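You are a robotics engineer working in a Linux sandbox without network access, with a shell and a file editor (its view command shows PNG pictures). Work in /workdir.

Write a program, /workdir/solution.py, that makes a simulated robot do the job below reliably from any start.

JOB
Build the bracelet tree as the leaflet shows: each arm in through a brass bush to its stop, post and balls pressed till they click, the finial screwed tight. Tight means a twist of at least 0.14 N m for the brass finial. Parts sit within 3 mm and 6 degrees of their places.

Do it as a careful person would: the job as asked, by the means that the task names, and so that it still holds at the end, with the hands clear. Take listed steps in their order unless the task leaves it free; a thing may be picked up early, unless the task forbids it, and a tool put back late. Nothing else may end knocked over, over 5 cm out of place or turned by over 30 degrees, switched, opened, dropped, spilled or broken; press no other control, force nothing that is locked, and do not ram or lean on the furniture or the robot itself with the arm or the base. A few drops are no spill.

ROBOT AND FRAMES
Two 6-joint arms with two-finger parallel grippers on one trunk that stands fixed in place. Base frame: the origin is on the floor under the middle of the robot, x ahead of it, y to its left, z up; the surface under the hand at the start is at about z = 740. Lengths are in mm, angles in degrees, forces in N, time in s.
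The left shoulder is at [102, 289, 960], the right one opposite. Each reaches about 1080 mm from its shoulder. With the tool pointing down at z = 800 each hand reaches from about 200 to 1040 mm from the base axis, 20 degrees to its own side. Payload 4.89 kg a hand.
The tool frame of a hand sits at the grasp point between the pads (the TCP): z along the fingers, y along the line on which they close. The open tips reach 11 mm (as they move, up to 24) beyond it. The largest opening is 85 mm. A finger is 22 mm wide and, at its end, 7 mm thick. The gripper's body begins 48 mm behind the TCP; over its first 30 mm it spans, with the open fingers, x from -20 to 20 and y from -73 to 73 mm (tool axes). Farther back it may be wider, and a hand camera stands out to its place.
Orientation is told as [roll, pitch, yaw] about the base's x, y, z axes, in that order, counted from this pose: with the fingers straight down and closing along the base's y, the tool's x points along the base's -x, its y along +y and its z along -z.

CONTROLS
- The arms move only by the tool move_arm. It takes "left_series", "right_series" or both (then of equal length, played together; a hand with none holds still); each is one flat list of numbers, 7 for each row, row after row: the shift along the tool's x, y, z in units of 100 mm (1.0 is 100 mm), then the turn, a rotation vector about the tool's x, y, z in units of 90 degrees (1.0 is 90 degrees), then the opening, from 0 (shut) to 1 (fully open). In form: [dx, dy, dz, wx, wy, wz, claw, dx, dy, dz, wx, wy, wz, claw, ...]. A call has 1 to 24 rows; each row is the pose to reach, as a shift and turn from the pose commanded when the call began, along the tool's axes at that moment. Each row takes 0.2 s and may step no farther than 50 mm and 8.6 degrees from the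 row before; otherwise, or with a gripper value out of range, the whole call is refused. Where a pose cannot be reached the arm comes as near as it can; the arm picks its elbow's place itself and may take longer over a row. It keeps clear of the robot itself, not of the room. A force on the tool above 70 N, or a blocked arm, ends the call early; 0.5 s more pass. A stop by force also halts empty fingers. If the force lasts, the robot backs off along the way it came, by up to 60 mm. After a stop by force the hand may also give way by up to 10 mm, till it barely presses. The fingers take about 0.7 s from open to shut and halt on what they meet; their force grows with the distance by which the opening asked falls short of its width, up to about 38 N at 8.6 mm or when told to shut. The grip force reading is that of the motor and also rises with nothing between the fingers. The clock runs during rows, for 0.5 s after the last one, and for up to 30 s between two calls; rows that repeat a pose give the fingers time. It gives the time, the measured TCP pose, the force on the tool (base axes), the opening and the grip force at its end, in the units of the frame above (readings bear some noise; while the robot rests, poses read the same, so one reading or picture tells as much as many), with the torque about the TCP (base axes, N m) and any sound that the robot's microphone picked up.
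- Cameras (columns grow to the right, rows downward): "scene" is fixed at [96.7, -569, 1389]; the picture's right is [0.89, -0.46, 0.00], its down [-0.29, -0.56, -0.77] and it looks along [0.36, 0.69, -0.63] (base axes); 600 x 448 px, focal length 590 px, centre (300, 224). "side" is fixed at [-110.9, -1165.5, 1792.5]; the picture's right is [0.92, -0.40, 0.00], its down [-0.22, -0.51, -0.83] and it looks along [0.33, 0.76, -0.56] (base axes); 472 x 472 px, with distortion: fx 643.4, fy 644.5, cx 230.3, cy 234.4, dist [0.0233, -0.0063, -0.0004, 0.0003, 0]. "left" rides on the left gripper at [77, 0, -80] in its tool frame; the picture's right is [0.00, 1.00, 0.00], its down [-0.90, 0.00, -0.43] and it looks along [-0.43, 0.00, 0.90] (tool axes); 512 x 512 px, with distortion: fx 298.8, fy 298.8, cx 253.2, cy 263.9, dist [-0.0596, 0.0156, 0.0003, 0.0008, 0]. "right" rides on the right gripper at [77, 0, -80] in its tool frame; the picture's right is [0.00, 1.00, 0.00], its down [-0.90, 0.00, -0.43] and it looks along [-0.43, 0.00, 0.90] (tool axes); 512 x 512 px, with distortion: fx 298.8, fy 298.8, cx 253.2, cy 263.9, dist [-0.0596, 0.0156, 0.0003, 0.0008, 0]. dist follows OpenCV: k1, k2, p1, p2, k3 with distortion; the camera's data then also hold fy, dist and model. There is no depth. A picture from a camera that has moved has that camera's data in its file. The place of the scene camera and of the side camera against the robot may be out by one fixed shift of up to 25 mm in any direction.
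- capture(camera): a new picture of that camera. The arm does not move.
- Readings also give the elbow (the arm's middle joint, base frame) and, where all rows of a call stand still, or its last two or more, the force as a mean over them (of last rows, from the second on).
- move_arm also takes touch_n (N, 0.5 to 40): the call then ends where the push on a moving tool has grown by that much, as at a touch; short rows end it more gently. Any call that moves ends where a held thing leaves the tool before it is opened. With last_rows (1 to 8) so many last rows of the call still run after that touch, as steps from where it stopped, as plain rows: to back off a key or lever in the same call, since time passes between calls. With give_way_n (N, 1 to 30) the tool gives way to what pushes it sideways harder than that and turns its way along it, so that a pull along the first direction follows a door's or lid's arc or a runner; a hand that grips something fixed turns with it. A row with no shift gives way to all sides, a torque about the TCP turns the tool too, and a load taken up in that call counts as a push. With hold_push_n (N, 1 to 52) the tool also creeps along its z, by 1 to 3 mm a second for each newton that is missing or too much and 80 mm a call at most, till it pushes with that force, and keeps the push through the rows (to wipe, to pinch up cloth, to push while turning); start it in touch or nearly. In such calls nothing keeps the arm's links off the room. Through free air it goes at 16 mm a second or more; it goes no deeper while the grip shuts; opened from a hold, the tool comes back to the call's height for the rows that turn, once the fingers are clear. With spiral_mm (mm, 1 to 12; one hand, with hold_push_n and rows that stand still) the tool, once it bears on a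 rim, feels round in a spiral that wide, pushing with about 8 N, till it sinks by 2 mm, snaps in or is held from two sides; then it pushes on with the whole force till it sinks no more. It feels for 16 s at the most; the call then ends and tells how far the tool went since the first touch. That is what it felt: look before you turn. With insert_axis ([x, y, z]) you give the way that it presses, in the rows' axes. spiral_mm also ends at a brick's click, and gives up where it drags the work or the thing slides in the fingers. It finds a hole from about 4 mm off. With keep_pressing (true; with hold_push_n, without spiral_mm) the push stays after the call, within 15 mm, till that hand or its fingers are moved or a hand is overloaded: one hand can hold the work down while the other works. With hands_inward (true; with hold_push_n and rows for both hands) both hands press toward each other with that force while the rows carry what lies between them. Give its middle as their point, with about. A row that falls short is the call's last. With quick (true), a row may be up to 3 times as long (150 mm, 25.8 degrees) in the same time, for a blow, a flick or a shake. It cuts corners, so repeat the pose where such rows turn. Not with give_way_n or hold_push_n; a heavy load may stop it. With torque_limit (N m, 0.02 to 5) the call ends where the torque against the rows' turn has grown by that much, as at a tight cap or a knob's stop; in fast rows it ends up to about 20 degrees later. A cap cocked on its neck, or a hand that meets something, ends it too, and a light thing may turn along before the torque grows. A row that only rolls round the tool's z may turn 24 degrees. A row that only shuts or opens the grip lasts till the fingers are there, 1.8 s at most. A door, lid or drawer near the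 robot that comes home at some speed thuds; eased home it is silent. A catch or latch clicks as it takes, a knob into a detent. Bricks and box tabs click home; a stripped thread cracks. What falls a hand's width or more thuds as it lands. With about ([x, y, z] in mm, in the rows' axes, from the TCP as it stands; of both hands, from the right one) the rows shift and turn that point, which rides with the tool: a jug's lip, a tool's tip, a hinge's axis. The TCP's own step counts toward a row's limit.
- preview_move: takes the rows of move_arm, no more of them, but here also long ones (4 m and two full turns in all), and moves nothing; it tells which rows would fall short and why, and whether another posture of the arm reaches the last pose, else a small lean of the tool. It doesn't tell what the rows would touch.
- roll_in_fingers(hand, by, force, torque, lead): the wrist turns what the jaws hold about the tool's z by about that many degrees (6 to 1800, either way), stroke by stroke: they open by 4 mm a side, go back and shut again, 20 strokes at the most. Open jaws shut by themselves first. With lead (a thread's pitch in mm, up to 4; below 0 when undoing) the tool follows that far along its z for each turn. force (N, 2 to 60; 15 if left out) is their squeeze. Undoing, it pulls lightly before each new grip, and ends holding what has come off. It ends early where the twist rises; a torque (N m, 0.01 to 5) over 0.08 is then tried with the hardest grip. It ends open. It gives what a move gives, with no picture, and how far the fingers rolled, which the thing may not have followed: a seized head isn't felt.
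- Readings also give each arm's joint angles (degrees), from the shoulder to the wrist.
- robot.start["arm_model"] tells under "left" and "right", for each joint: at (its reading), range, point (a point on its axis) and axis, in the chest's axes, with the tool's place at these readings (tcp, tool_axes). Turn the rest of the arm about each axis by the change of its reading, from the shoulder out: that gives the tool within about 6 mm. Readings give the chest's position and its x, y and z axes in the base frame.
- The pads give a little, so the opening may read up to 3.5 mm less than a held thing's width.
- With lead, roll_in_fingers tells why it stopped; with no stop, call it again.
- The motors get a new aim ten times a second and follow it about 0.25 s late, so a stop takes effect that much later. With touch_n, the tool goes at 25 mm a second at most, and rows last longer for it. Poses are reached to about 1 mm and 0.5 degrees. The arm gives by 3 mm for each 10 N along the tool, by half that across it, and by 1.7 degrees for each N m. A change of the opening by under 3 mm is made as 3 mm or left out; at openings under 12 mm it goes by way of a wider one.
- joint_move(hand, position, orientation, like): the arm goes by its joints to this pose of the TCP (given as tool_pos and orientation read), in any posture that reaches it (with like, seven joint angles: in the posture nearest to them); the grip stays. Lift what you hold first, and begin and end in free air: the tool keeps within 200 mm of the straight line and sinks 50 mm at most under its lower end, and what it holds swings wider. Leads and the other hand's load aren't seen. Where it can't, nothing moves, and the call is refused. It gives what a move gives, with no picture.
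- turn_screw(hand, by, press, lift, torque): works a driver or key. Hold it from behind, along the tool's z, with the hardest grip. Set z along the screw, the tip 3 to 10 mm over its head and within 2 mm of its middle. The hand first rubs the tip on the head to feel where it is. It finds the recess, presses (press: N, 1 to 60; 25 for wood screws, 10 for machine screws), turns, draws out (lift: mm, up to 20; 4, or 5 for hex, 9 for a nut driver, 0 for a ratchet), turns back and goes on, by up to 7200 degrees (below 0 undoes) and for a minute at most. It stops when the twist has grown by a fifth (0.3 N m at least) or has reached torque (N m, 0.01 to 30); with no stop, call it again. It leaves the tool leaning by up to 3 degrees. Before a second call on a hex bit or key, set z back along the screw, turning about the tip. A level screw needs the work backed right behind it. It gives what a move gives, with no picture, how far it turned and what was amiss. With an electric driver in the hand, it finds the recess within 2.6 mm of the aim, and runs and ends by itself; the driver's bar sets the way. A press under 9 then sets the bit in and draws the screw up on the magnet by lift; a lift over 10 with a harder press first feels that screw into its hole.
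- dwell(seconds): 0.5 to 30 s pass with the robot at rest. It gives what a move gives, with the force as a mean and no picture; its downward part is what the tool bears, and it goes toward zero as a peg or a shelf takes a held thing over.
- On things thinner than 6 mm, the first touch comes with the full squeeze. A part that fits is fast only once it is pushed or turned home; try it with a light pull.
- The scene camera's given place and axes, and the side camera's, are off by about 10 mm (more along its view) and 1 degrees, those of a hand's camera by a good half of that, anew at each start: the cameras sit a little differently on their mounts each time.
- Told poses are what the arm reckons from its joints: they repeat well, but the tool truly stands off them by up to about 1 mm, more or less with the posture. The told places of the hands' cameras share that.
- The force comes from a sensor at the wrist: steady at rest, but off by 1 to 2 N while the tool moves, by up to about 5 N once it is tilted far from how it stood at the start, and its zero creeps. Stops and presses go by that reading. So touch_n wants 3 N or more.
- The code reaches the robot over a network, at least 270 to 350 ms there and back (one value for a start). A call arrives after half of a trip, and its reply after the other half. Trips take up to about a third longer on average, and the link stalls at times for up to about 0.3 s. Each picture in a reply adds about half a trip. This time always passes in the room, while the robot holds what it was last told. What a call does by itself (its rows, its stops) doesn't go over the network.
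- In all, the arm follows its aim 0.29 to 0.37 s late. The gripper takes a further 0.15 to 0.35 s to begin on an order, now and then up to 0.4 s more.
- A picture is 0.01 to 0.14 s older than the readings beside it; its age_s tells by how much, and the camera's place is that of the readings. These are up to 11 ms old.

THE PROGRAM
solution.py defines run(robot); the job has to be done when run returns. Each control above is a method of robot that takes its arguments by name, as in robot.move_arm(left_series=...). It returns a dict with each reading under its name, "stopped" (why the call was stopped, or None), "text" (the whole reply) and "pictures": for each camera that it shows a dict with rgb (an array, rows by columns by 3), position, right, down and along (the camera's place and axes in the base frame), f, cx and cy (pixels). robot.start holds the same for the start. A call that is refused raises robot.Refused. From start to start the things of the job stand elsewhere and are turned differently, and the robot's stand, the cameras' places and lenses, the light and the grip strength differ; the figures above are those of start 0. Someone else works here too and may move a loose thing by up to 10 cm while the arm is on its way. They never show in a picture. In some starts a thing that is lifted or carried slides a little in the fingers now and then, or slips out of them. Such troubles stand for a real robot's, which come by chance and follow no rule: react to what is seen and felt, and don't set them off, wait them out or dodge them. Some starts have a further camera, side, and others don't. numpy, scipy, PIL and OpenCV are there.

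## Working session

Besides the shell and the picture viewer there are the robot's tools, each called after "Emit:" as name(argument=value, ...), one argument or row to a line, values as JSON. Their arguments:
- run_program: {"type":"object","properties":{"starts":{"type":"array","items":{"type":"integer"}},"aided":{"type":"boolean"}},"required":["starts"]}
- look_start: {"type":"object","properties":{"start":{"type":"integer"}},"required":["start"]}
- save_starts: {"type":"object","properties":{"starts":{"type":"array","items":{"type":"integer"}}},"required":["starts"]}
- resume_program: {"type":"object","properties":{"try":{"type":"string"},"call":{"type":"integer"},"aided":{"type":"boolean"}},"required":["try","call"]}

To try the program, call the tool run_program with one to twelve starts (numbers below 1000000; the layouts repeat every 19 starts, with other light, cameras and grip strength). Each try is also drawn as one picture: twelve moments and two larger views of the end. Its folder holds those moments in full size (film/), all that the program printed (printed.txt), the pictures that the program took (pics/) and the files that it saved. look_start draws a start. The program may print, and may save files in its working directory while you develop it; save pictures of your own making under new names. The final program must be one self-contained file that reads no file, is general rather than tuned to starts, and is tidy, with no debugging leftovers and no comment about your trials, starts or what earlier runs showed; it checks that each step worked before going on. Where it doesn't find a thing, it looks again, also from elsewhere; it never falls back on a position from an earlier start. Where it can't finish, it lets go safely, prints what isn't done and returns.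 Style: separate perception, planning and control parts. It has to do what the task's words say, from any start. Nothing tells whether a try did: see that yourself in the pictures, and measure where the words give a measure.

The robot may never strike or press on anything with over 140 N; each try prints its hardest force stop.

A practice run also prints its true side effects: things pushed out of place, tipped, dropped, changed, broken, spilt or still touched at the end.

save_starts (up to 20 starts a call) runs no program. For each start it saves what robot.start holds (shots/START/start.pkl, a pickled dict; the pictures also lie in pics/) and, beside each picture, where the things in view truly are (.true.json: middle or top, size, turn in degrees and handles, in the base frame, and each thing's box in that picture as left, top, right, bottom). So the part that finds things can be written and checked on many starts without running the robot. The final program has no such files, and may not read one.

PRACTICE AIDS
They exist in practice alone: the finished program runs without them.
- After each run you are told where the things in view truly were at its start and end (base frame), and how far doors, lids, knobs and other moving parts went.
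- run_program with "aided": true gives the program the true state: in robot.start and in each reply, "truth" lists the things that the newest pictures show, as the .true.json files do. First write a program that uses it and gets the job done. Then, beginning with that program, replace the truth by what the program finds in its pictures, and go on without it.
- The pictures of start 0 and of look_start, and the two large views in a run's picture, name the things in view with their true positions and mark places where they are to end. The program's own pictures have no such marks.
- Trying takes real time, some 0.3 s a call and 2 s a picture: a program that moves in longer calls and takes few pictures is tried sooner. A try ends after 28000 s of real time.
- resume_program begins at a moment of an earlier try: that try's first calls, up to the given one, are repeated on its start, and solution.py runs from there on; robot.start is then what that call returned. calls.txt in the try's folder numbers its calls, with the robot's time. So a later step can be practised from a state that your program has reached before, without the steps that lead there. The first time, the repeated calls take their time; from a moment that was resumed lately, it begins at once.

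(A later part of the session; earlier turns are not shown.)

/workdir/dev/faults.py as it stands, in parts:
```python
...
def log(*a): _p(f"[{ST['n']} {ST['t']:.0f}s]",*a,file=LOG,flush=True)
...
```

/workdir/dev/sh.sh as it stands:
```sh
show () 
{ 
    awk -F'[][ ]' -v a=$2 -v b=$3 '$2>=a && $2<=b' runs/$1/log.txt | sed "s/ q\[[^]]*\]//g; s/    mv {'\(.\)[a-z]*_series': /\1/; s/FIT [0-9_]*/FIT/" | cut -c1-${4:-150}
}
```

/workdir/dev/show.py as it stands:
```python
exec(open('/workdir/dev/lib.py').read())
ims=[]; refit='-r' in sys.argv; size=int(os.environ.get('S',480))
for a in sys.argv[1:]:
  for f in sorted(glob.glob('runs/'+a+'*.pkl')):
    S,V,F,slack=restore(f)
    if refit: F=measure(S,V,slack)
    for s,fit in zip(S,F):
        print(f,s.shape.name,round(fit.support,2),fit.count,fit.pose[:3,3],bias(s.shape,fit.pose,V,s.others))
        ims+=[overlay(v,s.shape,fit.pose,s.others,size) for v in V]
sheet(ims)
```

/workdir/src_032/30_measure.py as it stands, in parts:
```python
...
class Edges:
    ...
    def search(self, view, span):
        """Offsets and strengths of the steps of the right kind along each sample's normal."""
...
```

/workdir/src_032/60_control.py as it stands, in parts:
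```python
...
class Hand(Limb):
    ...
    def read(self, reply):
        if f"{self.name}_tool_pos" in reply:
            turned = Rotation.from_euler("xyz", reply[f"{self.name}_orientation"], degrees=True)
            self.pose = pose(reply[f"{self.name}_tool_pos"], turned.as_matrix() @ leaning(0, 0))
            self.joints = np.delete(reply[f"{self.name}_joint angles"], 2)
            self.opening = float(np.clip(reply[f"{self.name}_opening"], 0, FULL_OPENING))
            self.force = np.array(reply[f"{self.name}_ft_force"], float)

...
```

```bash
cd /workdir; cat > /tmp/t.py <<'E'
import glob,re
for f in sorted(glob.glob('/workdir/runs/0[23]*/log.txt')):
    L=open(f).read().split('\n'); idx=[i for i,l in enumerate(L) if 'roll_in' in l]
    if not idx: continue
    def yaw(rng):
        for i in rng:
            m=re.search(r'FIT \S+ post .* yaw (\S+) tilt',L[i])
            if m: return float(m[1])
    a=yaw(range(idx[0],0,-1)); b=yaw(range(idx[0],len(L)))
    t=[int(re.search(r' (\d+)s\]',L[i])[1]) for i in idx]
    print(f.split('/')[-2],len(idx),'yaw',a,b,None if None in(a,b) else (b-a+45)%90-45,[('T' if 'twist' in L[i] else '-') for i in idx],t[-1]-t[-2] if len(t)>1 else '')
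E
python3 /tmp/t.py; . dev/sh.sh; grep -v " mv " runs/032_start51/log.txt | awk -F'[][ ]' '$2>=1740' | cut -c1-170;  grep -v " mv " runs/032_start54/log.txt | awk -F'[][ ]' '$2>=1230' | cut -c1-170
```

```text
024_start10 3 yaw -95.0 -100.0 -5.0 ['-', '-', 'T'] 36
026_start19 3 yaw -114.0 -116.0 -2.0 ['-', '-', 'T'] 35
026_start20 3 yaw 98.0 94.0 -4.0 ['-', '-', 'T'] 35
026_start24 3 yaw -101.0 -105.0 -4.0 ['-', '-', 'T'] 35
026_start34 3 yaw -155.0 -157.0 -2.0 ['-', '-', 'T'] 27
028_start22 6 yaw -96.0 -66.0 30.0 ['-', '-', '-', 'T', '-', 'T'] 34
028_start23 4 yaw -97.0 -98.0 -1.0 ['-', '-', '-', 'T'] 74
029_start26 3 yaw -97.0 -103.0 -6.0 ['-', '-', 'T'] 36
029_start27 3 yaw -90.0 None None ['-', '-', 'T'] 36
029_start40 3 yaw -97.0 -102.0 -5.0 ['-', '-', 'T'] 35
030_start30 3 yaw -96.0 -101.0 -5.0 ['-', '-', 'T'] 35
030_start31 3 yaw -96.0 -99.0 -3.0 ['-', '-', 'T'] 34
030_start32 3 yaw -95.0 -97.0 -2.0 ['-', '-', 'T'] 35
030_start33 5 yaw -96.0 -101.0 -5.0 ['-', '-', 'T', '-', 'T'] 35
030_start35 3 yaw -96.0 -109.0 -13.0 ['-', '-', 'T'] 36
030_start37 5 yaw -91.0 -94.0 -3.0 ['-', '-', 'T', '-', 'T'] 36
030_start47 3 yaw -97.0 -102.0 -5.0 ['-', '-', 'T'] 35
031_start59 3 yaw -96.0 -102.0 -6.0 ['-', '-', 'T'] 35
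032_start41 3 yaw -97.0 -104.0 -7.0 ['-', '-', 'T'] 35
032_start46 3 yaw -90.0 -100.0 -10.0 ['-', '-', 'T'] 36
032_start51 3 yaw -96.0 -100.0 -4.0 ['-', '-', 'T'] 36
032_start54 3 yaw -95.0 -101.0 -6.0 ['-', '-', 'T'] 37
[1754 3490s] FIT 1754_070 post s0.75 n114 moved [ 0.27  0.44 -0.38] turn [-0.03  0.04  0.25] err [ 0.39  0.03 -0.38] yaw -100.0 tilt 0
[1754 3490s] FIT 1754_070 finial s0.93 n168 moved [ 0.19 -0.02  0.88] turn [ 0.31  0.03 -0.  ] err [ 0.29 -0.32  0.38] yaw -35.0 tilt 0
[1754 3490s] STEP 16 last look
[1760 3500s] FIT 1760_071 post s0.89 n284 moved [-0.05  0.41  0.37] turn [-0.09 -0.01 -1.91] err [0.33 0.54 0.37] yaw -100.0 tilt 0
[1760 3500s] FIT 1760_071 arm s1.00 n124 moved [-0.06  0.42 -0.63] turn [-0.41  0.06 -0.  ] err [0.3  0.26 0.37] yaw 170.0 tilt 90
[1760 3500s] FIT 1760_071 arm s0.92 n134 moved [ 0.03  0.77 -0.38] turn [-0.22  0.09 -0.  ] err [ 0.37 -0.38  0.62] yaw 170.0 tilt 90
[1760 3500s] FIT 1760_071 arm s0.95 n128 moved [-0.09  0.41 -0.01] turn [-0.34  0.06 -0.  ] err [0.27 0.25 0.98] yaw 170.0 tilt 90
[1768 3515s] FIT 1768_072 post s0.81 n243 moved [-0.08  0.1   0.44] turn [-0.02  0.01  2.02] err [0.22 0.63 0.44] yaw -100.0 tilt 0
[1768 3515s] FIT 1768_072 arm s0.90 n156 moved [-2.29  0.19 -0.54] turn [ 1.79  0.05 -0.  ] err [ 0.29 -0.27  0.46] yaw -100.0 tilt 90
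[1768 3515s] FIT 1768_072 arm s0.83 n114 moved [-2.41  0.23 -0.33] turn [ 1.71  0.06 -0.  ] err [ 0.17 -0.22  0.67] yaw -100.0 tilt 90
[1794 3564s] setback: arms had slid back from their stops
[1801 3576s] FIT 1801_073 post s0.75 n318 moved [-1.29 -1.7   0.28] turn [-0.06 -0.02 -6.37] err [-1.05 -1.05  0.28] yaw -100.0 tilt 0
[1801 3576s] FIT 1801_073 arm s0.73 n152 moved [-0.1  -0.23 -0.36] turn [-0.24  0.05 -0.  ] err [0.1  0.12 0.63] yaw 170.0 tilt 90
[1801 3576s] FIT 1801_073 arm s0.71 n172 moved [-0.01  0.21 -0.02] turn [-0.04  0.09 -0.  ] err [ 0.17 -0.43  0.97] yaw 170.0 tilt 90
[1801 3576s] FIT 1801_073 arm s0.58 n125 moved [-0.23 -0.27 -0.14] turn [-0.63  0.16  0.  ] err [0.01 0.08 0.85] yaw 170.0 tilt 90
[1837 3638s] setback: arms had slid back from their stops
[1844 3649s] FIT 1844_074 post s0.78 n265 moved [0.27 1.07 0.38] turn [-0.03  0.01  6.44] err [-0.8   0.    0.38] yaw -100.0 tilt 0
[1844 3649s] FIT 1844_074 arm s0.63 n127 moved [ 0.23  1.1  -0.43] turn [ 5.94 -0.36 -0.08] err [-0.84 -0.24  0.61] yaw 170.0 tilt 90
[1844 3649s] FIT 1844_074 arm s0.70 n162 moved [ 0.23  1.13 -0.23] turn [ 6.46  0.   -0.02] err [-0.88 -0.21  0.77] yaw 171.0 tilt 90
[1844 3649s] FIT 1844_074 arm s0.66 n161 moved [ 0.48  1.16 -0.04] turn [6.2  0.14 0.  ] err [-0.62 -0.18  0.95] yaw 170.0 tilt 90
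[1848 3655s] FIT 1848_075 post s0.81 n253 moved [ 0.42 -0.03  0.23] turn [-0.04  0.   -0.79] err [-0.37 -0.02  0.23] yaw -100.0 tilt 0
[1848 3655s] FIT 1848_075 arm s0.96 n118 moved [ 0.33  0.02 -0.21] turn [-0.29 -0.15  0.  ] err [-0.19  0.02  0.8 ] yaw -100.0 tilt 90
[1848 3655s] FIT 1848_075 arm s0.83 n127 moved [ 0.28 -0.04  0.05] turn [-0.22 -0.16  0.  ] err [-0.24 -0.05  1.07] yaw -100.0 tilt 90
[1852 3664s] FAULT probe
[1858 3675s] FIT 1858_076 post s0.86 n57 moved [ 0.57 -0.04 -0.24] turn [-0.06  0.    0.72] err [ 0.31 -0.09 -0.24] yaw -100.0 tilt 0
[1863 3684s]     dwell {'seconds': 1.0}   
[1867 3689s]     dwell {'seconds': 0.5}   
[1869 3692s]     dwell {'seconds': 0.5}   
[1871 3695s]     dwell {'seconds': 0.5}   
[1873 3698s]     dwell {'seconds': 0.5}   
[1876 3702s]     dwell {'seconds': 0.5}   
[1878 3705s]     dwell {'seconds': 0.5}   
[1880 3708s]     dwell {'seconds': 0.5}   
[1882 3710s]     dwell {'seconds': 0.5}   
[1885 3714s]     dwell {'seconds': 0.5}   
[1887 3717s]     dwell {'seconds': 0.5}   
[1889 3720s]     dwell {'seconds': 0.5}   
[1891 3723s]     dwell {'seconds': 0.5}   
[1894 3726s]     dwell {'seconds': 0.5}   
[1896 3729s]     dwell {'seconds': 0.5}   
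[1898 3732s]     dwell {'seconds': 0.5}   
[1900 3735s]     dwell {'seconds': 0.5}   
[1901 3735s] PROBE [[-35.0, -100.0], -0.24, -0.25, -0.25, -0.24, [-34.0, -100.0], -0.23, -0.23, -0.21, -0.2, [-31.0, -100.0], -0.19, -0.19, -0.15, -0.16, [-30.0, -100.0],
[1236 2507s] FIT 1236_053 post s0.77 n244 moved [0.03 0.69 0.48] turn [-0.04 -0.03 -0.24] err [0.1  0.06 0.48] yaw -101.0 tilt 0
[1236 2507s] FIT 1236_053 arm s0.97 n160 moved [-2.27  0.53 -0.76] turn [ 0.37  0.09 -0.  ] err [ 0.08 -0.03  0.23] yaw -101.0 tilt 90
[1236 2507s] FIT 1236_053 arm s0.88 n122 moved [-0.53  0.05 -0.52] turn [ 0.43 -0.06 -0.  ] err [-0.18 -0.52  0.49] yaw -101.0 tilt 90
[1248 2530s] FIT 1248_054 post s0.85 n54 moved [ 0.62  0.06 -0.09] turn [-0.02 -0.    0.63] err [ 0.76  0.11 -0.09] yaw -101.0 tilt 0
[1274 2587s] setback: arms had slid back from their stops
[1287 2613s] FIT 1287_055 post s0.88 n303 moved [-0.14  0.19  0.5 ] turn [-0.05 -0.09  0.76] err [0.45 0.13 0.5 ] yaw 177.0 tilt 0
[1287 2613s] FIT 1287_055 arm s0.86 n157 moved [ 1.41 -0.19 -0.45] turn [ 0.45 -0.17  0.  ] err [ 0.76 -0.53  0.57] yaw 87.0 tilt 90
[1287 2613s] FIT 1287_055 arm s0.90 n144 moved [ 1.14  0.26 -0.23] turn [ 0.47 -0.1  -0.  ] err [ 0.48 -0.08  0.78] yaw 87.0 tilt 90
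[1287 2613s] FIT 1287_055 arm s0.82 n129 moved [ 1.38 -0.37 -0.2 ] turn [0.2  0.03 0.  ] err [ 0.72 -0.74  0.79] yaw 87.0 tilt 90
[1295 2631s] FIT 1295_056 post s0.72 n47 moved [-0.22  0.49 -0.23] turn [ 0.   -0.   -0.61] err [ 0.2   0.66 -0.23] yaw 177.0 tilt 0
[1324 2692s] setback: arms had slid back from their stops
[1331 2706s] FIT 1331_057 post s0.93 n331 moved [0.33 0.42 0.46] turn [ 0.12 -0.09  0.4 ] err [ 0.81 -0.51  0.46] yaw 95.0 tilt 0
[1331 2706s] FIT 1331_057 arm s0.85 n171 moved [ 0.22 -1.29 -0.42] turn [ 0.32 -0.23  0.  ] err [0.18 0.04 0.61] yaw 5.0 tilt 90
[1331 2706s] FIT 1331_057 arm s0.83 n170 moved [ 0.44 -0.87 -0.4 ] turn [ 0.34 -0.18  0.  ] err [ 0.41 -0.54  0.62] yaw 5.0 tilt 90
[1331 2706s] FIT 1331_057 arm s0.79 n163 moved [-0.16  0.36 -0.06] turn [ 0.25 -0.24  0.  ] err [-0.2  -0.31  0.97] yaw 5.0 tilt 90
[1344 2734s] FIT 1344_058 post s0.78 n223 moved [ 0.06 -0.13  0.28] turn [ 0.01 -0.11 -0.04] err [ 0.82 -0.66  0.28] yaw 95.0 tilt 0
[1344 2734s] FIT 1344_058 arm s0.97 n109 moved [ 0.26 -0.15 -0.63] turn [0.02 0.02 0.  ] err [ 0.79 -0.07  0.37] yaw 95.0 tilt 90
[1344 2734s] FIT 1344_058 arm s0.95 n125 moved [ 0.35 -0.02 -0.43] turn [ 0.03 -0.07 -0.  ] err [0.87 0.06 0.58] yaw 95.0 tilt 90
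[1346 2742s] FAULT probe
[1354 2755s] FIT 1354_059 post s0.88 n67 moved [ 0.08  0.24 -0.11] turn [ 0.01 -0.02  0.13] err [ 0.91 -0.41 -0.11] yaw 95.0 tilt 0
[1358 2763s]     dwell {'seconds': 1.0}   
[1362 2768s]     dwell {'seconds': 0.5}   
[1364 2771s]     dwell {'seconds': 0.5}   
[1366 2774s]     dwell {'seconds': 0.5}   
[1368 2777s]     dwell {'seconds': 0.5}   
[1371 2780s]     dwell {'seconds': 0.5}   
[1373 2783s]     dwell {'seconds': 0.5}   
[1375 2786s]     dwell {'seconds': 0.5}   
[1377 2789s]     dwell {'seconds': 0.5}   
[1380 2792s]     dwell {'seconds': 0.5}   
[1382 2795s]     dwell {'seconds': 0.5}   
[1384 2798s]     dwell {'seconds': 0.5}   
[1386 2801s]     dwell {'seconds': 0.5}   
[1389 2804s]     dwell {'seconds': 0.5}   
[1391 2807s]     dwell {'seconds': 0.5}   
[1393 2810s]     dwell {'seconds': 0.5}   
[1395 2813s]     dwell {'seconds': 0.5}   
[1396 2813s] PROBE [[47.0, 95.0], -0.22, -0.23, -0.24, -0.23, [49.0, 95.0], -0.23, -0.21, -0.23, -0.2, [51.0, 96.0], -0.23, -0.21, -0.21, -0.19, [53.0, 96.0], -0.21, -0.2
```

```bash
cd /workdir; cat > /tmp/t.py <<'E'
import glob,re,numpy as np
n=0;T=[]
for f in sorted(glob.glob('/workdir/runs/0[23]*/log.txt')):
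    if '028' in f or f<'/workdir/runs/026': continue
    step=0
    for l in open(f):
        if 'STEP' in l: step=int(l.split()[3])
        m=re.search(r'FIT (\S+) post s([\d.]+) n(\d+) moved \[(.*?)\] turn \[(.*?)\] err \[(.*?)\]',l)
        if m and step>3:
            t=float(m[5].split()[2]); e=np.array(m[6].split(),float); T.append(t)
            if abs(t)>2.5 or np.hypot(*e[:2])>2.3: print(f.split('/')[-2],step,l.strip()[:150])
print(len(T),np.std(T))
E
python3 /tmp/t.py; S=480 python3 dev/show.py runs/032_start51/fit_1801
```

```text
026_start19 9 [725 1337s] FIT 0725_024 post s0.91 n135 moved [ 0.07 -0.9   0.2 ] turn [-0.    0.07  0.29] err [-0.28 -2.73  0.2 ] yaw 169.0 tilt 0
026_start20 15 [1418 2803s] FIT 1418_047 post s0.74 n188 moved [-0.56 -0.11  0.11] turn [ 0.08 -0.04 -3.68] err [ 0.49 -0.25  0.11] yaw 94.0 tilt 0
026_start24 9 [800 1551s] FIT 0800_026 post s0.85 n142 moved [-0.27 -3.32  0.08] turn [-0.    0.01  0.08] err [-0.12 -3.15  0.08] yaw 177.0 tilt 0
026_start24 12 [1037 1974s] FIT 1037_039 post s0.79 n174 moved [ 0.99  0.65 -0.25] turn [-0.05 -0.05 -0.58] err [-0.07 -2.41 -0.25] yaw -102.0 tilt 0
029_start26 9 [578 1108s] FIT 0578_018 post s0.87 n143 moved [-0.55 -3.07  0.22] turn [0.   0.04 0.51] err [-0.7  -2.97  0.22] yaw 176.0 tilt 0
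029_start26 11 [814 1533s] FIT 0814_028 post s0.84 n127 moved [ 0.09 -2.5   0.18] turn [ 0.01 -0.02  0.42] err [-0.33 -2.96  0.18] yaw -97.0 tilt 0
029_start26 12 [884 1654s] FIT 0884_032 post s0.86 n174 moved [ 0.12  0.56 -0.25] turn [ 0.04 -0.05  0.17] err [-0.23 -2.36 -0.25] yaw -97.0 tilt 0
029_start27 11 [717 1381s] FIT 0717_026 post s0.76 n122 moved [-0.47 -2.54  0.41] turn [-0.07 -0.02  0.15] err [ 0.35 -2.63  0.41] yaw -89.0 tilt 0
029_start28 8 [594 1140s] FIT 0594_018 post s0.54 n281 moved [-1.08  0.41  0.14] turn [ 0.09 -0.08  5.3 ] err [0.98 0.22 0.12] yaw 176.0 tilt 0
029_start28 8 [611 1174s] FIT 0611_019 post s0.73 n357 moved [ 1.32 -1.11  0.44] turn [ 0.07 -0.01 -6.94] err [ 0.41 -0.87  0.42] yaw 176.0 tilt 0
029_start28 9 [662 1266s] FIT 0662_021 post s0.84 n135 moved [-1.73 -3.06 -0.29] turn [-0.01 -0.06  0.76] err [-1.39 -2.61 -0.29] yaw 176.0 tilt 0
029_start28 9 [742 1408s] FIT 0742_025 post s0.87 n141 moved [-0.05 -0.65 -0.35] turn [-0.03 -0.    0.32] err [-1.42 -3.26 -0.35] yaw 176.0 tilt 0
029_start28 11 [980 1811s] FIT 0980_035 post s0.85 n121 moved [-1.28 -3.26 -0.25] turn [-0.06  0.    0.62] err [-0.64 -2.35 -0.25] yaw -96.0 tilt 0
029_start40 9 [708 1347s] FIT 0708_021 post s0.83 n138 moved [-0.78 -4.44  0.5 ] turn [ 0.01 -0.08  0.7 ] err [ 0.37 -4.16  0.5 ] yaw 176.0 tilt 0
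029_start40 9 [791 1497s] FIT 0791_025 post s0.83 n138 moved [-0.01 -0.86  0.31] turn [-0.   -0.07  0.38] err [ 0.37 -5.02  0.31] yaw 176.0 tilt 0
029_start40 11 [1096 2028s] FIT 1096_036 post s0.80 n123 moved [-0.4  -4.72  0.31] turn [-0.06 -0.02  0.38] err [ 0.04 -4.03  0.31] yaw -97.0 tilt 0
029_start40 12 [1159 2140s] FIT 1159_040 post s0.76 n174 moved [0.64 0.7  0.11] turn [-0.15 -0.07  0.65] err [ 0.81 -3.29  0.11] yaw -97.0 tilt 0
029_start40 13 [1399 2582s] FIT 1399_049 post s0.73 n211 moved [-0.63 -2.06 -1.08] turn [-0.08 -0.09 -1.18] err [-0.73 -4.23 -1.08] yaw -97.0 tilt 0
030_start32 16 [1145 2245s] FIT 1145_049 post s0.89 n315 moved [-0.59 -1.02  0.16] turn [ 0.2   0.11 -3.54] err [-0.27 -0.46  0.16] yaw -97.0 tilt 0
030_start32 16 [1164 2281s] FIT 1164_050 post s0.88 n291 moved [0.15 0.96 0.44] turn [ 0.05 -0.01  3.72] err [-0.04  0.55  0.44] yaw -97.0 tilt 0
030_start37 9 [576 1099s] FIT 0576_018 post s0.73 n141 moved [ 0.34 -2.57  0.18] turn [ 0.01  0.04 -0.18] err [ 0.09 -2.35  0.18] yaw 180.0 tilt 0
030_start47 9 [578 1122s] FIT 0578_018 post s0.77 n127 moved [ 0.34 -3.35 -0.06] turn [-0.   -0.03 -0.14] err [ 1.22 -3.1  -0.06] yaw 176.0 tilt 0
031_start59 9 [624 1190s] FIT 0624_019 post s0.89 n134 moved [-0.33 -2.08  0.46] turn [ 0.01 -0.01 -0.44] err [ 0.25 -2.88  0.46] yaw 176.0 tilt 0
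031_start59 9 [707 1345s] FIT 0707_023 post s0.84 n132 moved [-0.42 -0.79  0.52] turn [ 0.01 -0.08 -0.35] err [-0.18 -3.67  0.52] yaw 176.0 tilt 0
031_start59 9 [808 1540s] FIT 0808_027 post s0.87 n134 moved [ 0.16 -0.09  0.29] turn [-0.   -0.07 -0.25] err [-0.02 -3.76  0.29] yaw 176.0 tilt 0
031_start59 9 [980 1897s] FIT 0980_033 post s0.89 n133 moved [-0.1   0.37  0.58] turn [ 0.   -0.05 -0.13] err [-0.12 -3.39  0.58] yaw 176.0 tilt 0
031_start59 9 [1296 2468s] FIT 1296_041 post s0.89 n133 moved [-0.04 -0.05  0.5 ] turn [-0.   -0.06 -0.17] err [-0.16 -3.44  0.5 ] yaw 176.0 tilt 0
031_start59 9 [1475 2787s] FIT 1475_047 post s0.92 n133 moved [0.02 0.16 0.5 ] turn [ 0.01 -0.07 -0.02] err [-0.14 -3.28  0.5 ] yaw 176.0 tilt 0
031_start59 9 [1616 3032s] FIT 1616_051 post s0.89 n133 moved [ 0.09 -0.2   0.36] turn [-0.01 -0.09 -0.22] err [-0.05 -3.48  0.36] yaw 176.0 tilt 0
031_start59 9 [1827 3415s] FIT 1827_058 post s0.93 n130 moved [-0.2   0.55  0.36] turn [-0.   -0.05  0.02] err [-0.24 -2.93  0.36] yaw 176.0 tilt 0
031_start59 9 [1950 3663s] FIT 1950_062 post s0.91 n133 moved [-0.02 -0.01  0.44] turn [-0.   -0.05 -0.11] err [-0.26 -2.94  0.44] yaw 176.0 tilt 0
031_start59 9 [2280 4275s] FIT 2280_072 post s0.91 n133 moved [-0.01 -0.15  0.42] turn [-0.   -0.08 -0.16] err [-0.28 -3.09  0.42] yaw 176.0 tilt 0
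031_start66 9 [573 1170s] FIT 0573_018 post s0.90 n137 moved [ 0.13 -1.95 -0.02] turn [-0.01  0.11 -0.14] err [ 0.26 -2.69 -0.02] yaw 176.0 tilt 0
032_start41 9 [553 1092s] FIT 0553_017 post s0.86 n136 moved [-0.26 -2.64  0.25] turn [-0.   -0.01 -0.11] err [-0.16 -2.95  0.25] yaw 176.0 tilt 0
032_start41 9 [641 1243s] FIT 0641_021 post s0.88 n136 moved [ 0.1  -0.9   0.32] turn [-0.   -0.04  0.04] err [-0.06 -3.85  0.32] yaw 176.0 tilt 0
032_start41 11 [897 1697s] FIT 0897_035 post s0.86 n121 moved [ 0.39 -2.29  0.09] turn [-0.01 -0.01 -0.28] err [-0.23 -2.3   0.09] yaw -96.0 tilt 0
032_start41 11 [995 1871s] FIT 0995_039 post s0.85 n120 moved [-0.06 -0.22  0.18] turn [-0.04 -0.   -0.23] err [-0.32 -2.51  0.18] yaw -96.0 tilt 0
032_start46 9 [634 1247s] FIT 0634_021 post s0.82 n135 moved [ 0.07 -0.94 -0.08] turn [-0.01 -0.04 -0.04] err [ 0.78 -2.69 -0.08] yaw 176.0 tilt 0
032_start46 11 [955 1846s] FIT 0955_039 post s0.82 n116 moved [-0.03 -1.07 -0.12] turn [-0.01  0.   -0.14] err [ 0.46 -2.37 -0.12] yaw -90.0 tilt 0
032_start51 9 [577 1147s] FIT 0577_018 post s0.81 n129 moved [-1.21 -2.75  0.15] turn [-0.    0.07  0.  ] err [-0.   -3.09  0.15] yaw 176.0 tilt 0
032_start51 9 [661 1300s] FIT 0661_022 post s0.81 n130 moved [-0.09 -0.54  0.08] turn [-0.01  0.04 -0.02] err [-0.1  -3.62  0.08] yaw 176.0 tilt 0
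032_start51 11 [1046 2000s] FIT 1046_038 post s0.84 n113 moved [-0.8  -2.78  0.28] turn [-0.06 -0.01 -0.1 ] err [ 0.01 -3.08  0.28] yaw -95.0 tilt 0
032_start51 11 [1127 2150s] FIT 1127_042 post s0.82 n114 moved [-0.1  -0.31  0.26] turn [ 0.02 -0.01 -0.02] err [-0.02 -3.4   0.26] yaw -95.0 tilt 0
032_start51 12 [1259 2377s] FIT 1259_047 post s0.83 n175 moved [0.54 1.03 0.16] turn [-0.01 -0.04 -0.21] err [-0.49 -2.34  0.16] yaw -95.0 tilt 0
032_start51 12 [1421 2688s] FIT 1421_054 post s0.80 n175 moved [ 0.13 -0.16  0.09] turn [ 0.04 -0.06 -0.17] err [-0.38 -2.5   0.09] yaw -95.0 tilt 0
032_start51 16 [1801 3576s] FIT 1801_073 post s0.75 n318 moved [-1.29 -1.7   0.28] turn [-0.06 -0.02 -6.37] err [-1.05 -1.05  0.28] yaw -100.0 tilt 0
032_start51 16 [1844 3649s] FIT 1844_074 post s0.78 n265 moved [0.27 1.07 0.38] turn [-0.03  0.01  6.44] err [-0.8   0.    0.38] yaw -100.0 tilt 0
032_start54 13 [1035 1951s] FIT 1035_041 post s0.84 n212 moved [ 0.28 -1.41 -0.94] turn [-0.   -0.15 -0.59] err [-0.08 -2.37 -0.94] yaw -95.0 tilt 0
510 0.823226741765793Traceback (most recent call last):
    fh = fp.fileno()
         ^^^^^^^^^
AttributeError: '_idat' object has no attribute 'fileno'

During handling of the above exception, another exception occurred:

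Traceback (most recent call last):
  File "/workdir/dev/show.py", line 10, in <module>
    sheet(ims)
    ~~~~~^^^^^
  File "<string>", line 12, in sheet
ValueError: cannot write empty image
```

View /workdir/v/a.png

```bash
cd /workdir; cat dev/show.py; S=700 python3 dev/show.py 032_start51/fit_1801 2>&1 | tail -3
```

```text
exec(open('/workdir/dev/lib.py').read())
ims=[]; refit='-r' in sys.argv; size=int(os.environ.get('S',480))
for a in sys.argv[1:]:
  for f in sorted(glob.glob('runs/'+a+'*.pkl')):
    S,V,F,slack=restore(f)
    if refit: F=measure(S,V,slack)
    for s,fit in zip(S,F):
        print(f,s.shape.name,round(fit.support,2),fit.count,fit.pose[:3,3],bias(s.shape,fit.pose,V,s.others))
        ims+=[overlay(v,s.shape,fit.pose,s.others,size) for v in V]
sheet(ims)
runs/032_start51/fit_1801_073_post_arm_arm_arm.pkl arm 0.73 152 [513.11  36.41 839.64] {0: (45, 0.91, -0.05, 0.36), 1: (108, 0.99, -0.23, 0.46), 3: (67, 0.54, 0.11, 1.07)}
runs/032_start51/fit_1801_073_post_arm_arm_arm.pkl arm 0.71 172 [513.2   36.85 919.98] {0: (50, 0.98, -0.0, 0.3), 1: (130, 0.86, -0.14, 0.74), 2: (22, 0.18, 1.25, 0.69), 3: (69, 0.43, -0.03, 0.83)}
runs/032_start51/fit_1801_073_post_arm_arm_arm.pkl arm 0.58 125 [512.98  36.37 999.86] {0: (30, 0.87, -0.15, 0.38), 1: (110, 0.84, -0.1, 0.41), 3: (71, 0.44, 0.07, 0.56)}
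```

View /workdir/v/a.png

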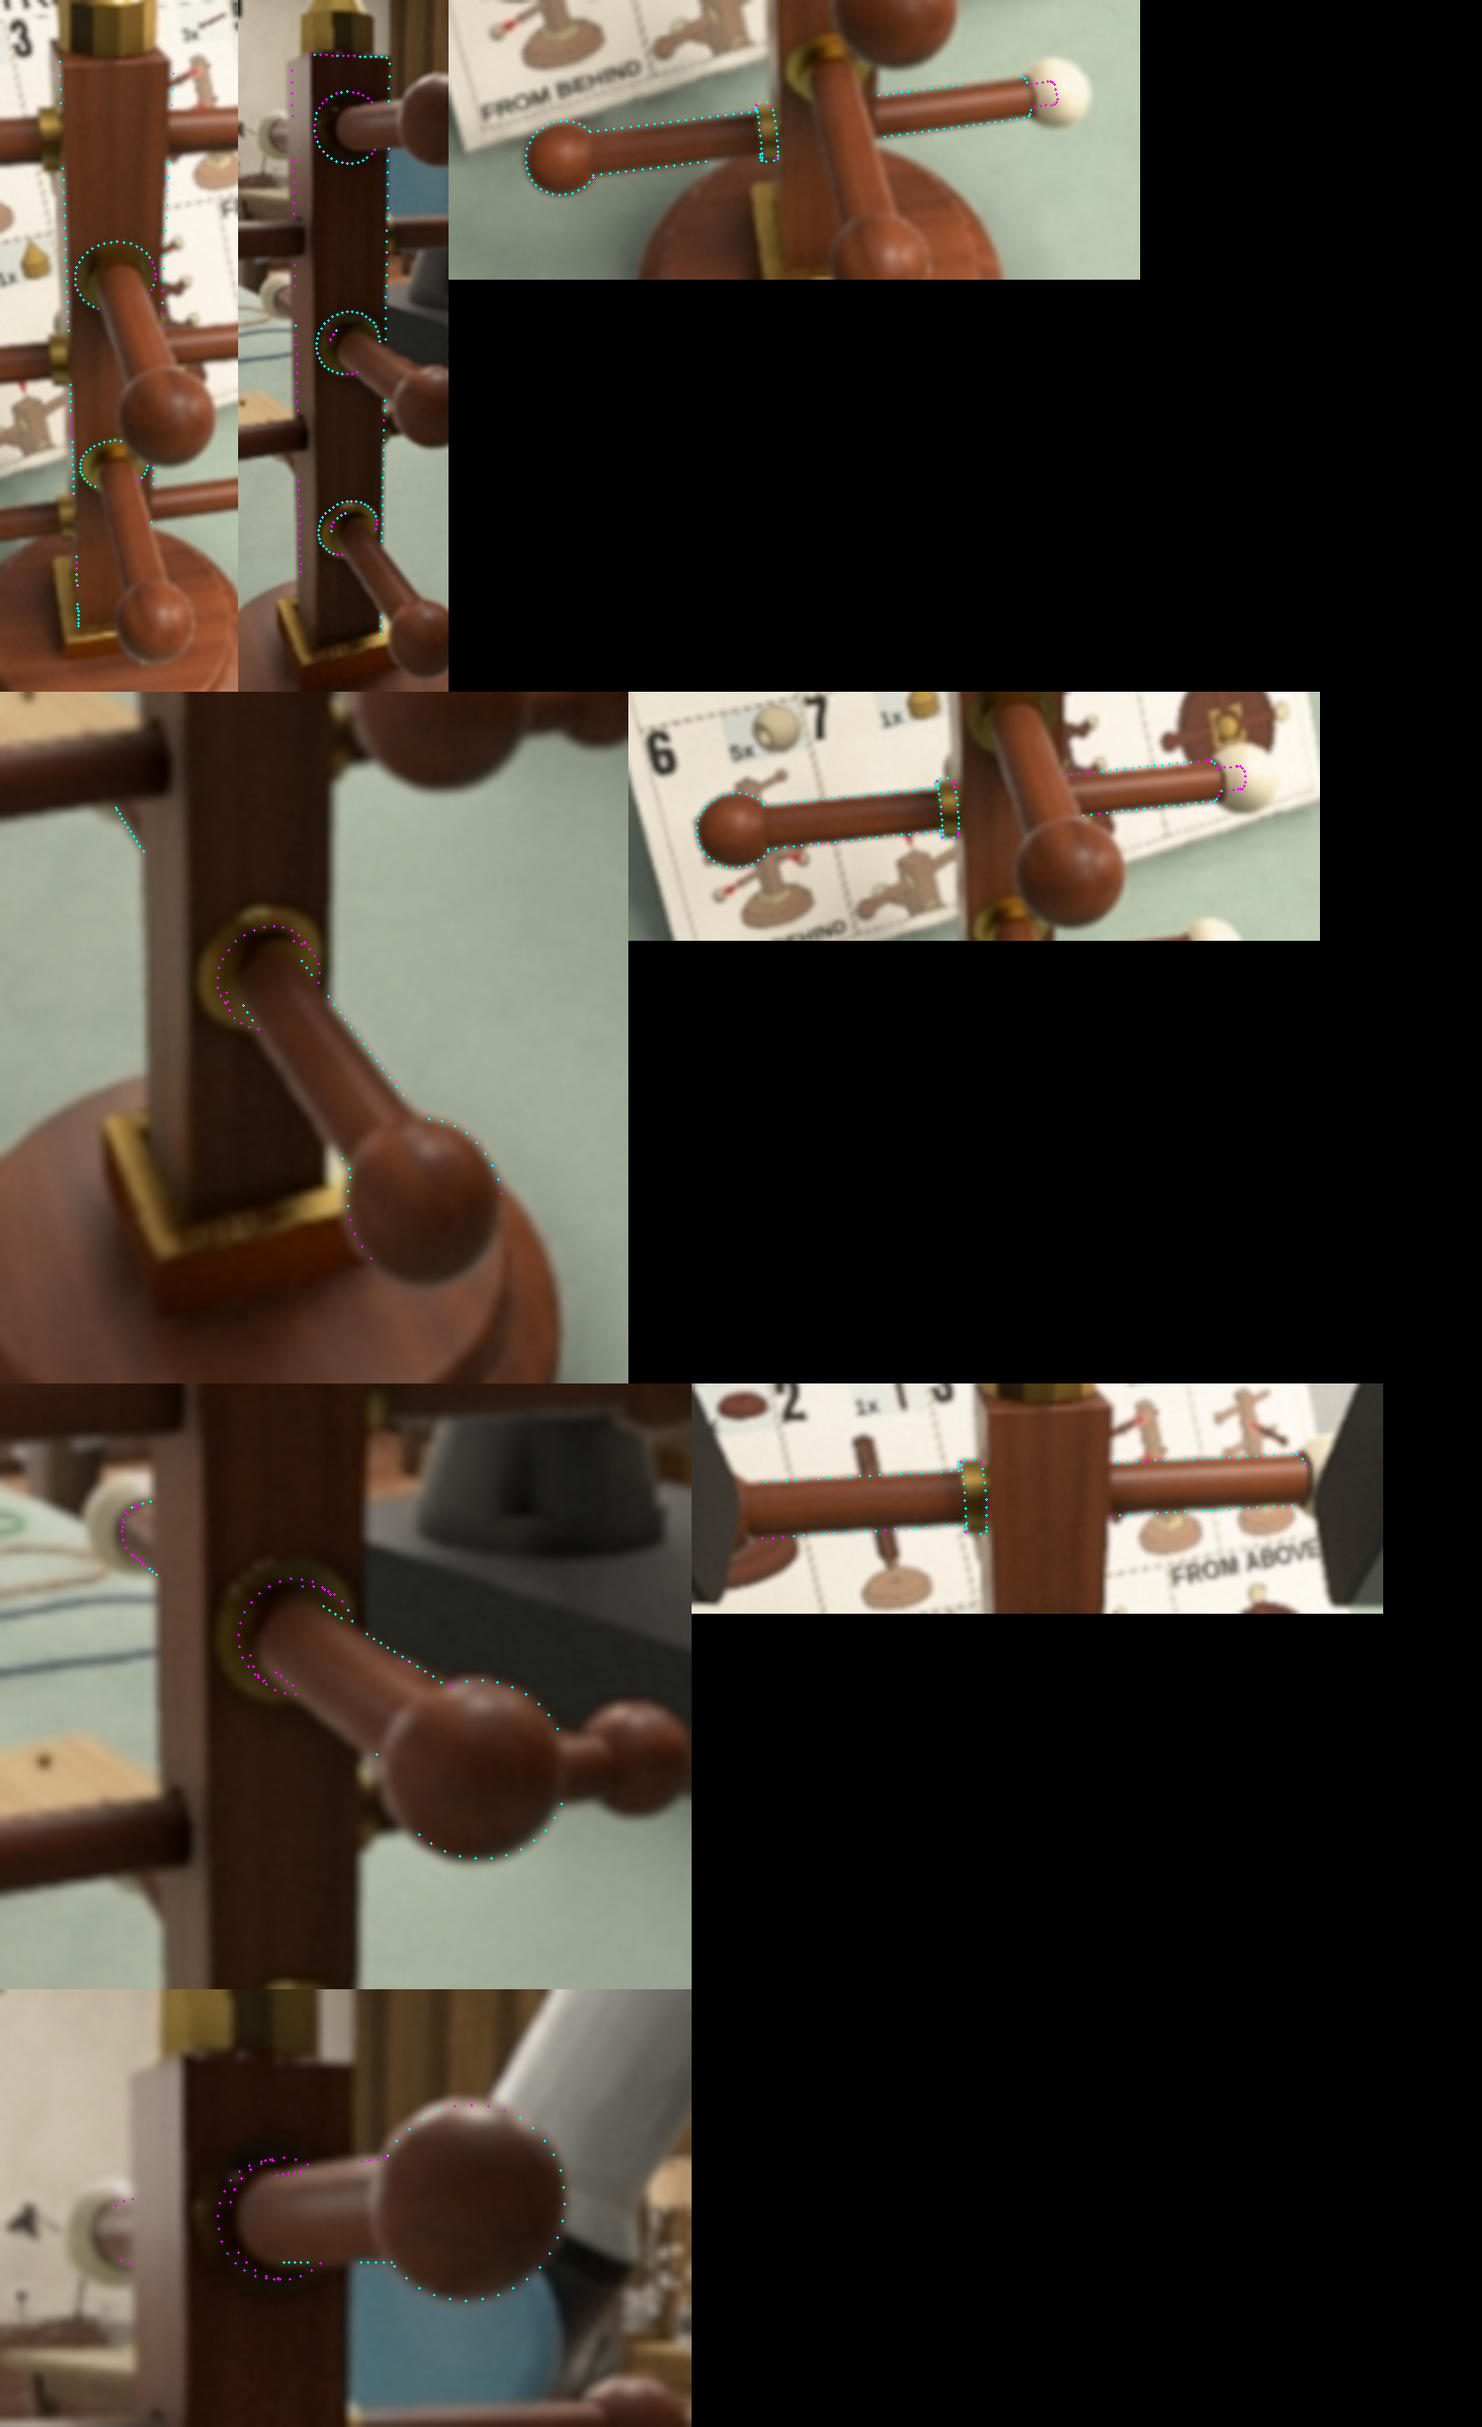

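```bash
cd /workdir && ./build.sh && wc -l solution.py && diff <(cat src/*.py) solution.py && echo same && diff -r src src_032 && echo same032; ls; cat build.sh
```

```text
2943 solution.py
2943 solution.py
same
same032
__pycache__
build.sh
dev
lay
mont.py
pics
pm.py
runs
shots
solution.py
src
src_024
src_027
src_030
src_031
src_032
start0
truth.py
v
#!/bin/bash
# ./build.sh        final file;   ./build.sh dev   with the dev hooks appended
cd /workdir; cat src/*.py > solution.py
if [ "$1" = dev ]; then printf '\n\n' >> solution.py; cat dev/${2:-hooks}.py >> solution.py; fi
python3 -m py_compile solution.py && wc -l solution.py
```

Emit:
run_program(
  starts=[100,101,102,103],
)

```text
start 100: the program ran to its end; ended at 2310 s after 1188 calls; force stops 0; side effects: none; picture: runs/033_start100/film.png
truly, at the start (base frame, mm): weighted tree foot middle [337.0, 194.0, 755.0], turned 85.0 degrees; square collar middle [502.0, -150.0, 748.0], turned -98.0 degrees; cross arm middle [408.0, 537.0, 765.0], turned -109.0 degrees; cross arm middle [394.0, 498.0, 765.0], turned -109.0 degrees; cross arm middle [380.0, 458.0, 765.0], turned -109.0 degrees; cross arm middle [367.0, 419.0, 765.0], turned -109.0 degrees; cross arm middle [353.0, 378.0, 765.0], turned -109.0 degrees; tree post middle [445.0, 2.0, 755.0], turned -111.0 degrees; end ball middle [284.0, -170.0, 758.0], turned -102.0 degrees; end ball middle [272.0, -229.0, 758.0], turned -102.0 degrees; end ball middle [348.0, -183.0, 758.0], turned -102.0 degrees; end ball middle [336.0, -242.0, 758.0], turned -102.0 degrees; end ball middle [411.0, -196.0, 758.0], turned -102.0 degrees; brass finial middle [399.0, -255.0, 765.0], turned -102.0 degrees; arm rest board middle [387.0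, 456.0, 752.0], turned -109.0 degrees; leaflet middle [725.0, 71.0, 873.0], turned -93.0 degrees
truly, at the end (base frame, mm): weighted tree foot middle [335.0, 192.0, 755.0], turned -16.0 degrees; square collar middle [335.0, 193.0, 778.0], turned -17.0 degrees; cross arm middle [337.0, 198.0, 999.0], turned 164.0 degrees; cross arm middle [337.0, 198.0, 919.0], turned 164.0 degrees; cross arm middle [337.0, 198.0, 839.0], turned 163.0 degrees; cross arm middle [330.0, 194.0, 879.0], turned -106.0 degrees; cross arm middle [330.0, 194.0, 959.0], turned -106.0 degrees; tree post middle [335.0, 192.0, 893.0], turned -106.0 degrees; end ball middle [415.0, 169.0, 879.0], turned 74.0 degrees; end ball middle [312.0, 113.0, 919.0], turned -16.0 degrees; end ball middle [415.0, 169.0, 959.0], turned 74.0 degrees; end ball middle [312.0, 113.0, 999.0], turned -16.0 degrees; end ball middle [312.0, 113.0, 839.0], turned -17.0 degrees; brass finial middle [335.0, 192.0, 1042.0], turned -46.0 degrees; orange plug middle [444.0, -546.0, 747.0], turned -90.0 degrees; arm rest board middle [386.0, 454.0, 752.0], turned -109.0 degrees
setback: the fingers met something above the post
the bracelet tree is built

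start 101: the program ran to its end; ended at 2392 s after 1267 calls; force stops 0; side effects: none; picture: runs/033_start101/film.png
truly, at the start (base frame, mm): weighted tree foot middle [523.0, 68.0, 755.0], turned -115.0 degrees; square collar middle [291.0, 168.0, 748.0], turned 176.0 degrees; cross arm middle [465.0, 459.0, 765.0], turned -68.0 degrees; cross arm middle [481.0, 420.0, 765.0], turned -68.0 degrees; cross arm middle [496.0, 381.0, 765.0], turned -68.0 degrees; cross arm middle [511.0, 343.0, 765.0], turned -68.0 degrees; cross arm middle [527.0, 303.0, 765.0], turned -68.0 degrees; tree post middle [424.0, -111.0, 755.0], turned -102.0 degrees; end ball middle [410.0, -221.0, 758.0], turned -104.0 degrees; end ball middle [396.0, -279.0, 758.0], turned -104.0 degrees; end ball middle [474.0, -236.0, 758.0], turned -104.0 degrees; end ball middle [460.0, -295.0, 758.0], turned -104.0 degrees; end ball middle [537.0, -252.0, 758.0], turned -104.0 degrees; brass finial middle [523.0, -310.0, 765.0], turned -104.0 degrees; arm rest board middle [502.0, 384.0, 752.0], turned -68.0 degrees; knob board middle [467.0, -266.0, 747.0], turned -104.0 degrees
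truly, at the end (base frame, mm): weighted tree foot middle [524.0, 66.0, 755.0], turned 170.0 degrees; square collar middle [523.0, 65.0, 778.0], turned -100.0 degrees; cross arm middle [518.0, 67.0, 959.0], turned -99.0 degrees; cross arm middle [518.0, 67.0, 879.0], turned -99.0 degrees; cross arm middle [525.0, 72.0, 999.0], turned 171.0 degrees; cross arm middle [525.0, 72.0, 919.0], turned 171.0 degrees; cross arm middle [525.0, 72.0, 839.0], turned 171.0 degrees; tree post middle [524.0, 66.0, 893.0], turned -99.0 degrees; end ball middle [606.0, 52.0, 959.0], turned 81.0 degrees; end ball middle [510.0, -16.0, 999.0], turned -9.0 degrees; end ball middle [606.0, 52.0, 879.0], turned 81.0 degrees; end ball middle [510.0, -16.0, 919.0], turned -9.0 degrees; end ball middle [510.0, -16.0, 839.0], turned -9.0 degrees; brass finial middle [524.0, 66.0, 1042.0], turned -19.0 degrees; blue lead middle [311.0, -490.0, 743.0]; blue plug middle [444.0, -548.0, 747.0], turned -90.0 degrees
the bracelet tree is built

start 102: the program ran to its end; ended at 2525 s after 1272 calls; force stops 0; side effects: none; picture: runs/033_start102/film.png
truly, at the start (base frame, mm): weighted tree foot middle [328.0, 72.0, 755.0], turned -57.0 degrees; square collar middle [488.0, 117.0, 748.0], turned 39.0 degrees; cross arm middle [417.0, 401.0, 765.0], turned -97.0 degrees; cross arm middle [412.0, 360.0, 765.0], turned -97.0 degrees; cross arm middle [407.0, 318.0, 765.0], turned -97.0 degrees; cross arm middle [402.0, 278.0, 765.0], turned -97.0 degrees; cross arm middle [397.0, 235.0, 765.0], turned -97.0 degrees; tree post middle [363.0, -99.0, 755.0], turned -94.0 degrees; end ball middle [421.0, -198.0, 758.0], turned -96.0 degrees; end ball middle [415.0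, -257.0, 758.0], turned -96.0 degrees; end ball middle [486.0, -204.0, 758.0], turned -96.0 degrees; end ball middle [480.0, -264.0, 758.0], turned -96.0 degrees; end ball middle [550.0, -210.0, 758.0], turned -96.0 degrees; brass finial middle [544.0, -270.0, 765.0], turned -96.0 degrees; knob board middle [483.0, -234.0, 747.0], turned -96.0 degrees; leaflet middle [738.0, 118.0, 873.0], turned -97.0 degrees
truly, at the end (base frame, mm): weighted tree foot middle [331.0, 73.0, 755.0], turned 166.0 degrees; square collar middle [331.0, 73.0, 778.0], turned -104.0 degrees; cross arm middle [332.0, 79.0, 959.0], turned 166.0 degrees; cross arm middle [332.0, 79.0, 879.0], turned 166.0 degrees; cross arm middle [337.0, 71.0, 999.0], turned 76.0 degrees; cross arm middle [336.0, 71.0, 919.0], turned 76.0 degrees; cross arm middle [337.0, 71.0, 839.0], turned 76.0 degrees; tree post middle [331.0, 73.0, 893.0], turned 166.0 degrees; end ball middle [311.0, -8.0, 879.0], turned -14.0 degrees; end ball middle [250.0, 92.0, 839.0], turned -104.0 degrees; end ball middle [311.0, -8.0, 959.0], turned -14.0 degrees; end ball middle [250.0, 92.0, 999.0], turned -104.0 degrees; end ball middle [250.0, 92.0, 919.0], turned -104.0 degrees; brass finial middle [331.0, 73.0, 1042.0], turned -62.0 degrees; blue lead middle [311.0, -540.0, 743.0]; blue plug middle [444.0, -598.0, 747.0], turned -90.0 degrees
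setback: arms had slid back from their stops
setback: arms had slid back from their stops
setback: arms had slid back from their stops
setback: arms had slid back from their stops
the bracelet tree is built

start 103: the program ran to its end; ended at 2303 s after 1178 calls; force stops 0; side effects: none; picture: runs/033_start103/film.png
truly, at the start (base frame, mm): weighted tree foot middle [454.0, -10.0, 755.0], turned 11.0 degrees; square collar middle [313.0, -364.0, 748.0], turned 110.0 degrees; cross arm middle [493.0, 301.0, 765.0], turned -84.0 degrees; cross arm middle [498.0, 259.0, 765.0], turned -84.0 degrees; cross arm middle [502.0, 217.0, 765.0], turned -84.0 degrees; cross arm middle [506.0, 177.0, 765.0], turned -84.0 degrees; cross arm middle [510.0, 134.0, 765.0], turned -84.0 degrees; tree post middle [426.0, -164.0, 755.0], turned -82.0 degrees; end ball middle [402.0, -310.0, 758.0], turned -68.0 degrees; end ball middle [424.0, -366.0, 758.0], turned -68.0 degrees; end ball middle [462.0, -286.0, 758.0], turned -68.0 degrees; end ball middle [484.0, -341.0, 758.0], turned -68.0 degrees; end ball middle [522.0, -261.0, 758.0], turned -68.0 degrees; brass finial middle [545.0, -317.0, 765.0], turned -68.0 degrees; leaflet middle [762.0, 101.0, 873.0], turned -94.0 degrees; arm rest board middle [508.0, 218.0, 752.0], turned -84.0 degrees
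truly, at the end (base frame, mm): weighted tree foot middle [454.0, -11.0, 755.0], turned -4.0 degrees; square collar middle [454.0, -11.0, 778.0], turned -4.0 degrees; cross arm middle [448.0, -11.0, 959.0], turned -94.0 degrees; cross arm middle [448.0, -11.0, 879.0], turned -94.0 degrees; cross arm middle [454.0, -5.0, 999.0], turned 176.0 degrees; cross arm middle [454.0, -5.0, 919.0], turned 176.0 degrees; cross arm middle [455.0, -5.0, 839.0], turned 176.0 degrees; tree post middle [454.0, -11.0, 893.0], turned -94.0 degrees; end ball middle [449.0, -94.0, 839.0], turned -4.0 degrees; end ball middle [449.0, -94.0, 999.0], turned -4.0 degrees; end ball middle [536.0, -16.0, 959.0], turned 86.0 degrees; end ball middle [449.0, -94.0, 919.0], turned -4.0 degrees; end ball middle [537.0, -16.0, 879.0], turned 86.0 degrees; brass finial middle [454.0, -11.0, 1042.0], turned -19.0 degrees; blue lead middle [311.0, -590.0, 743.0]; blue plug middle [444.0, -532.0, 747.0], turned -90.0 degrees
the bracelet tree is built
```

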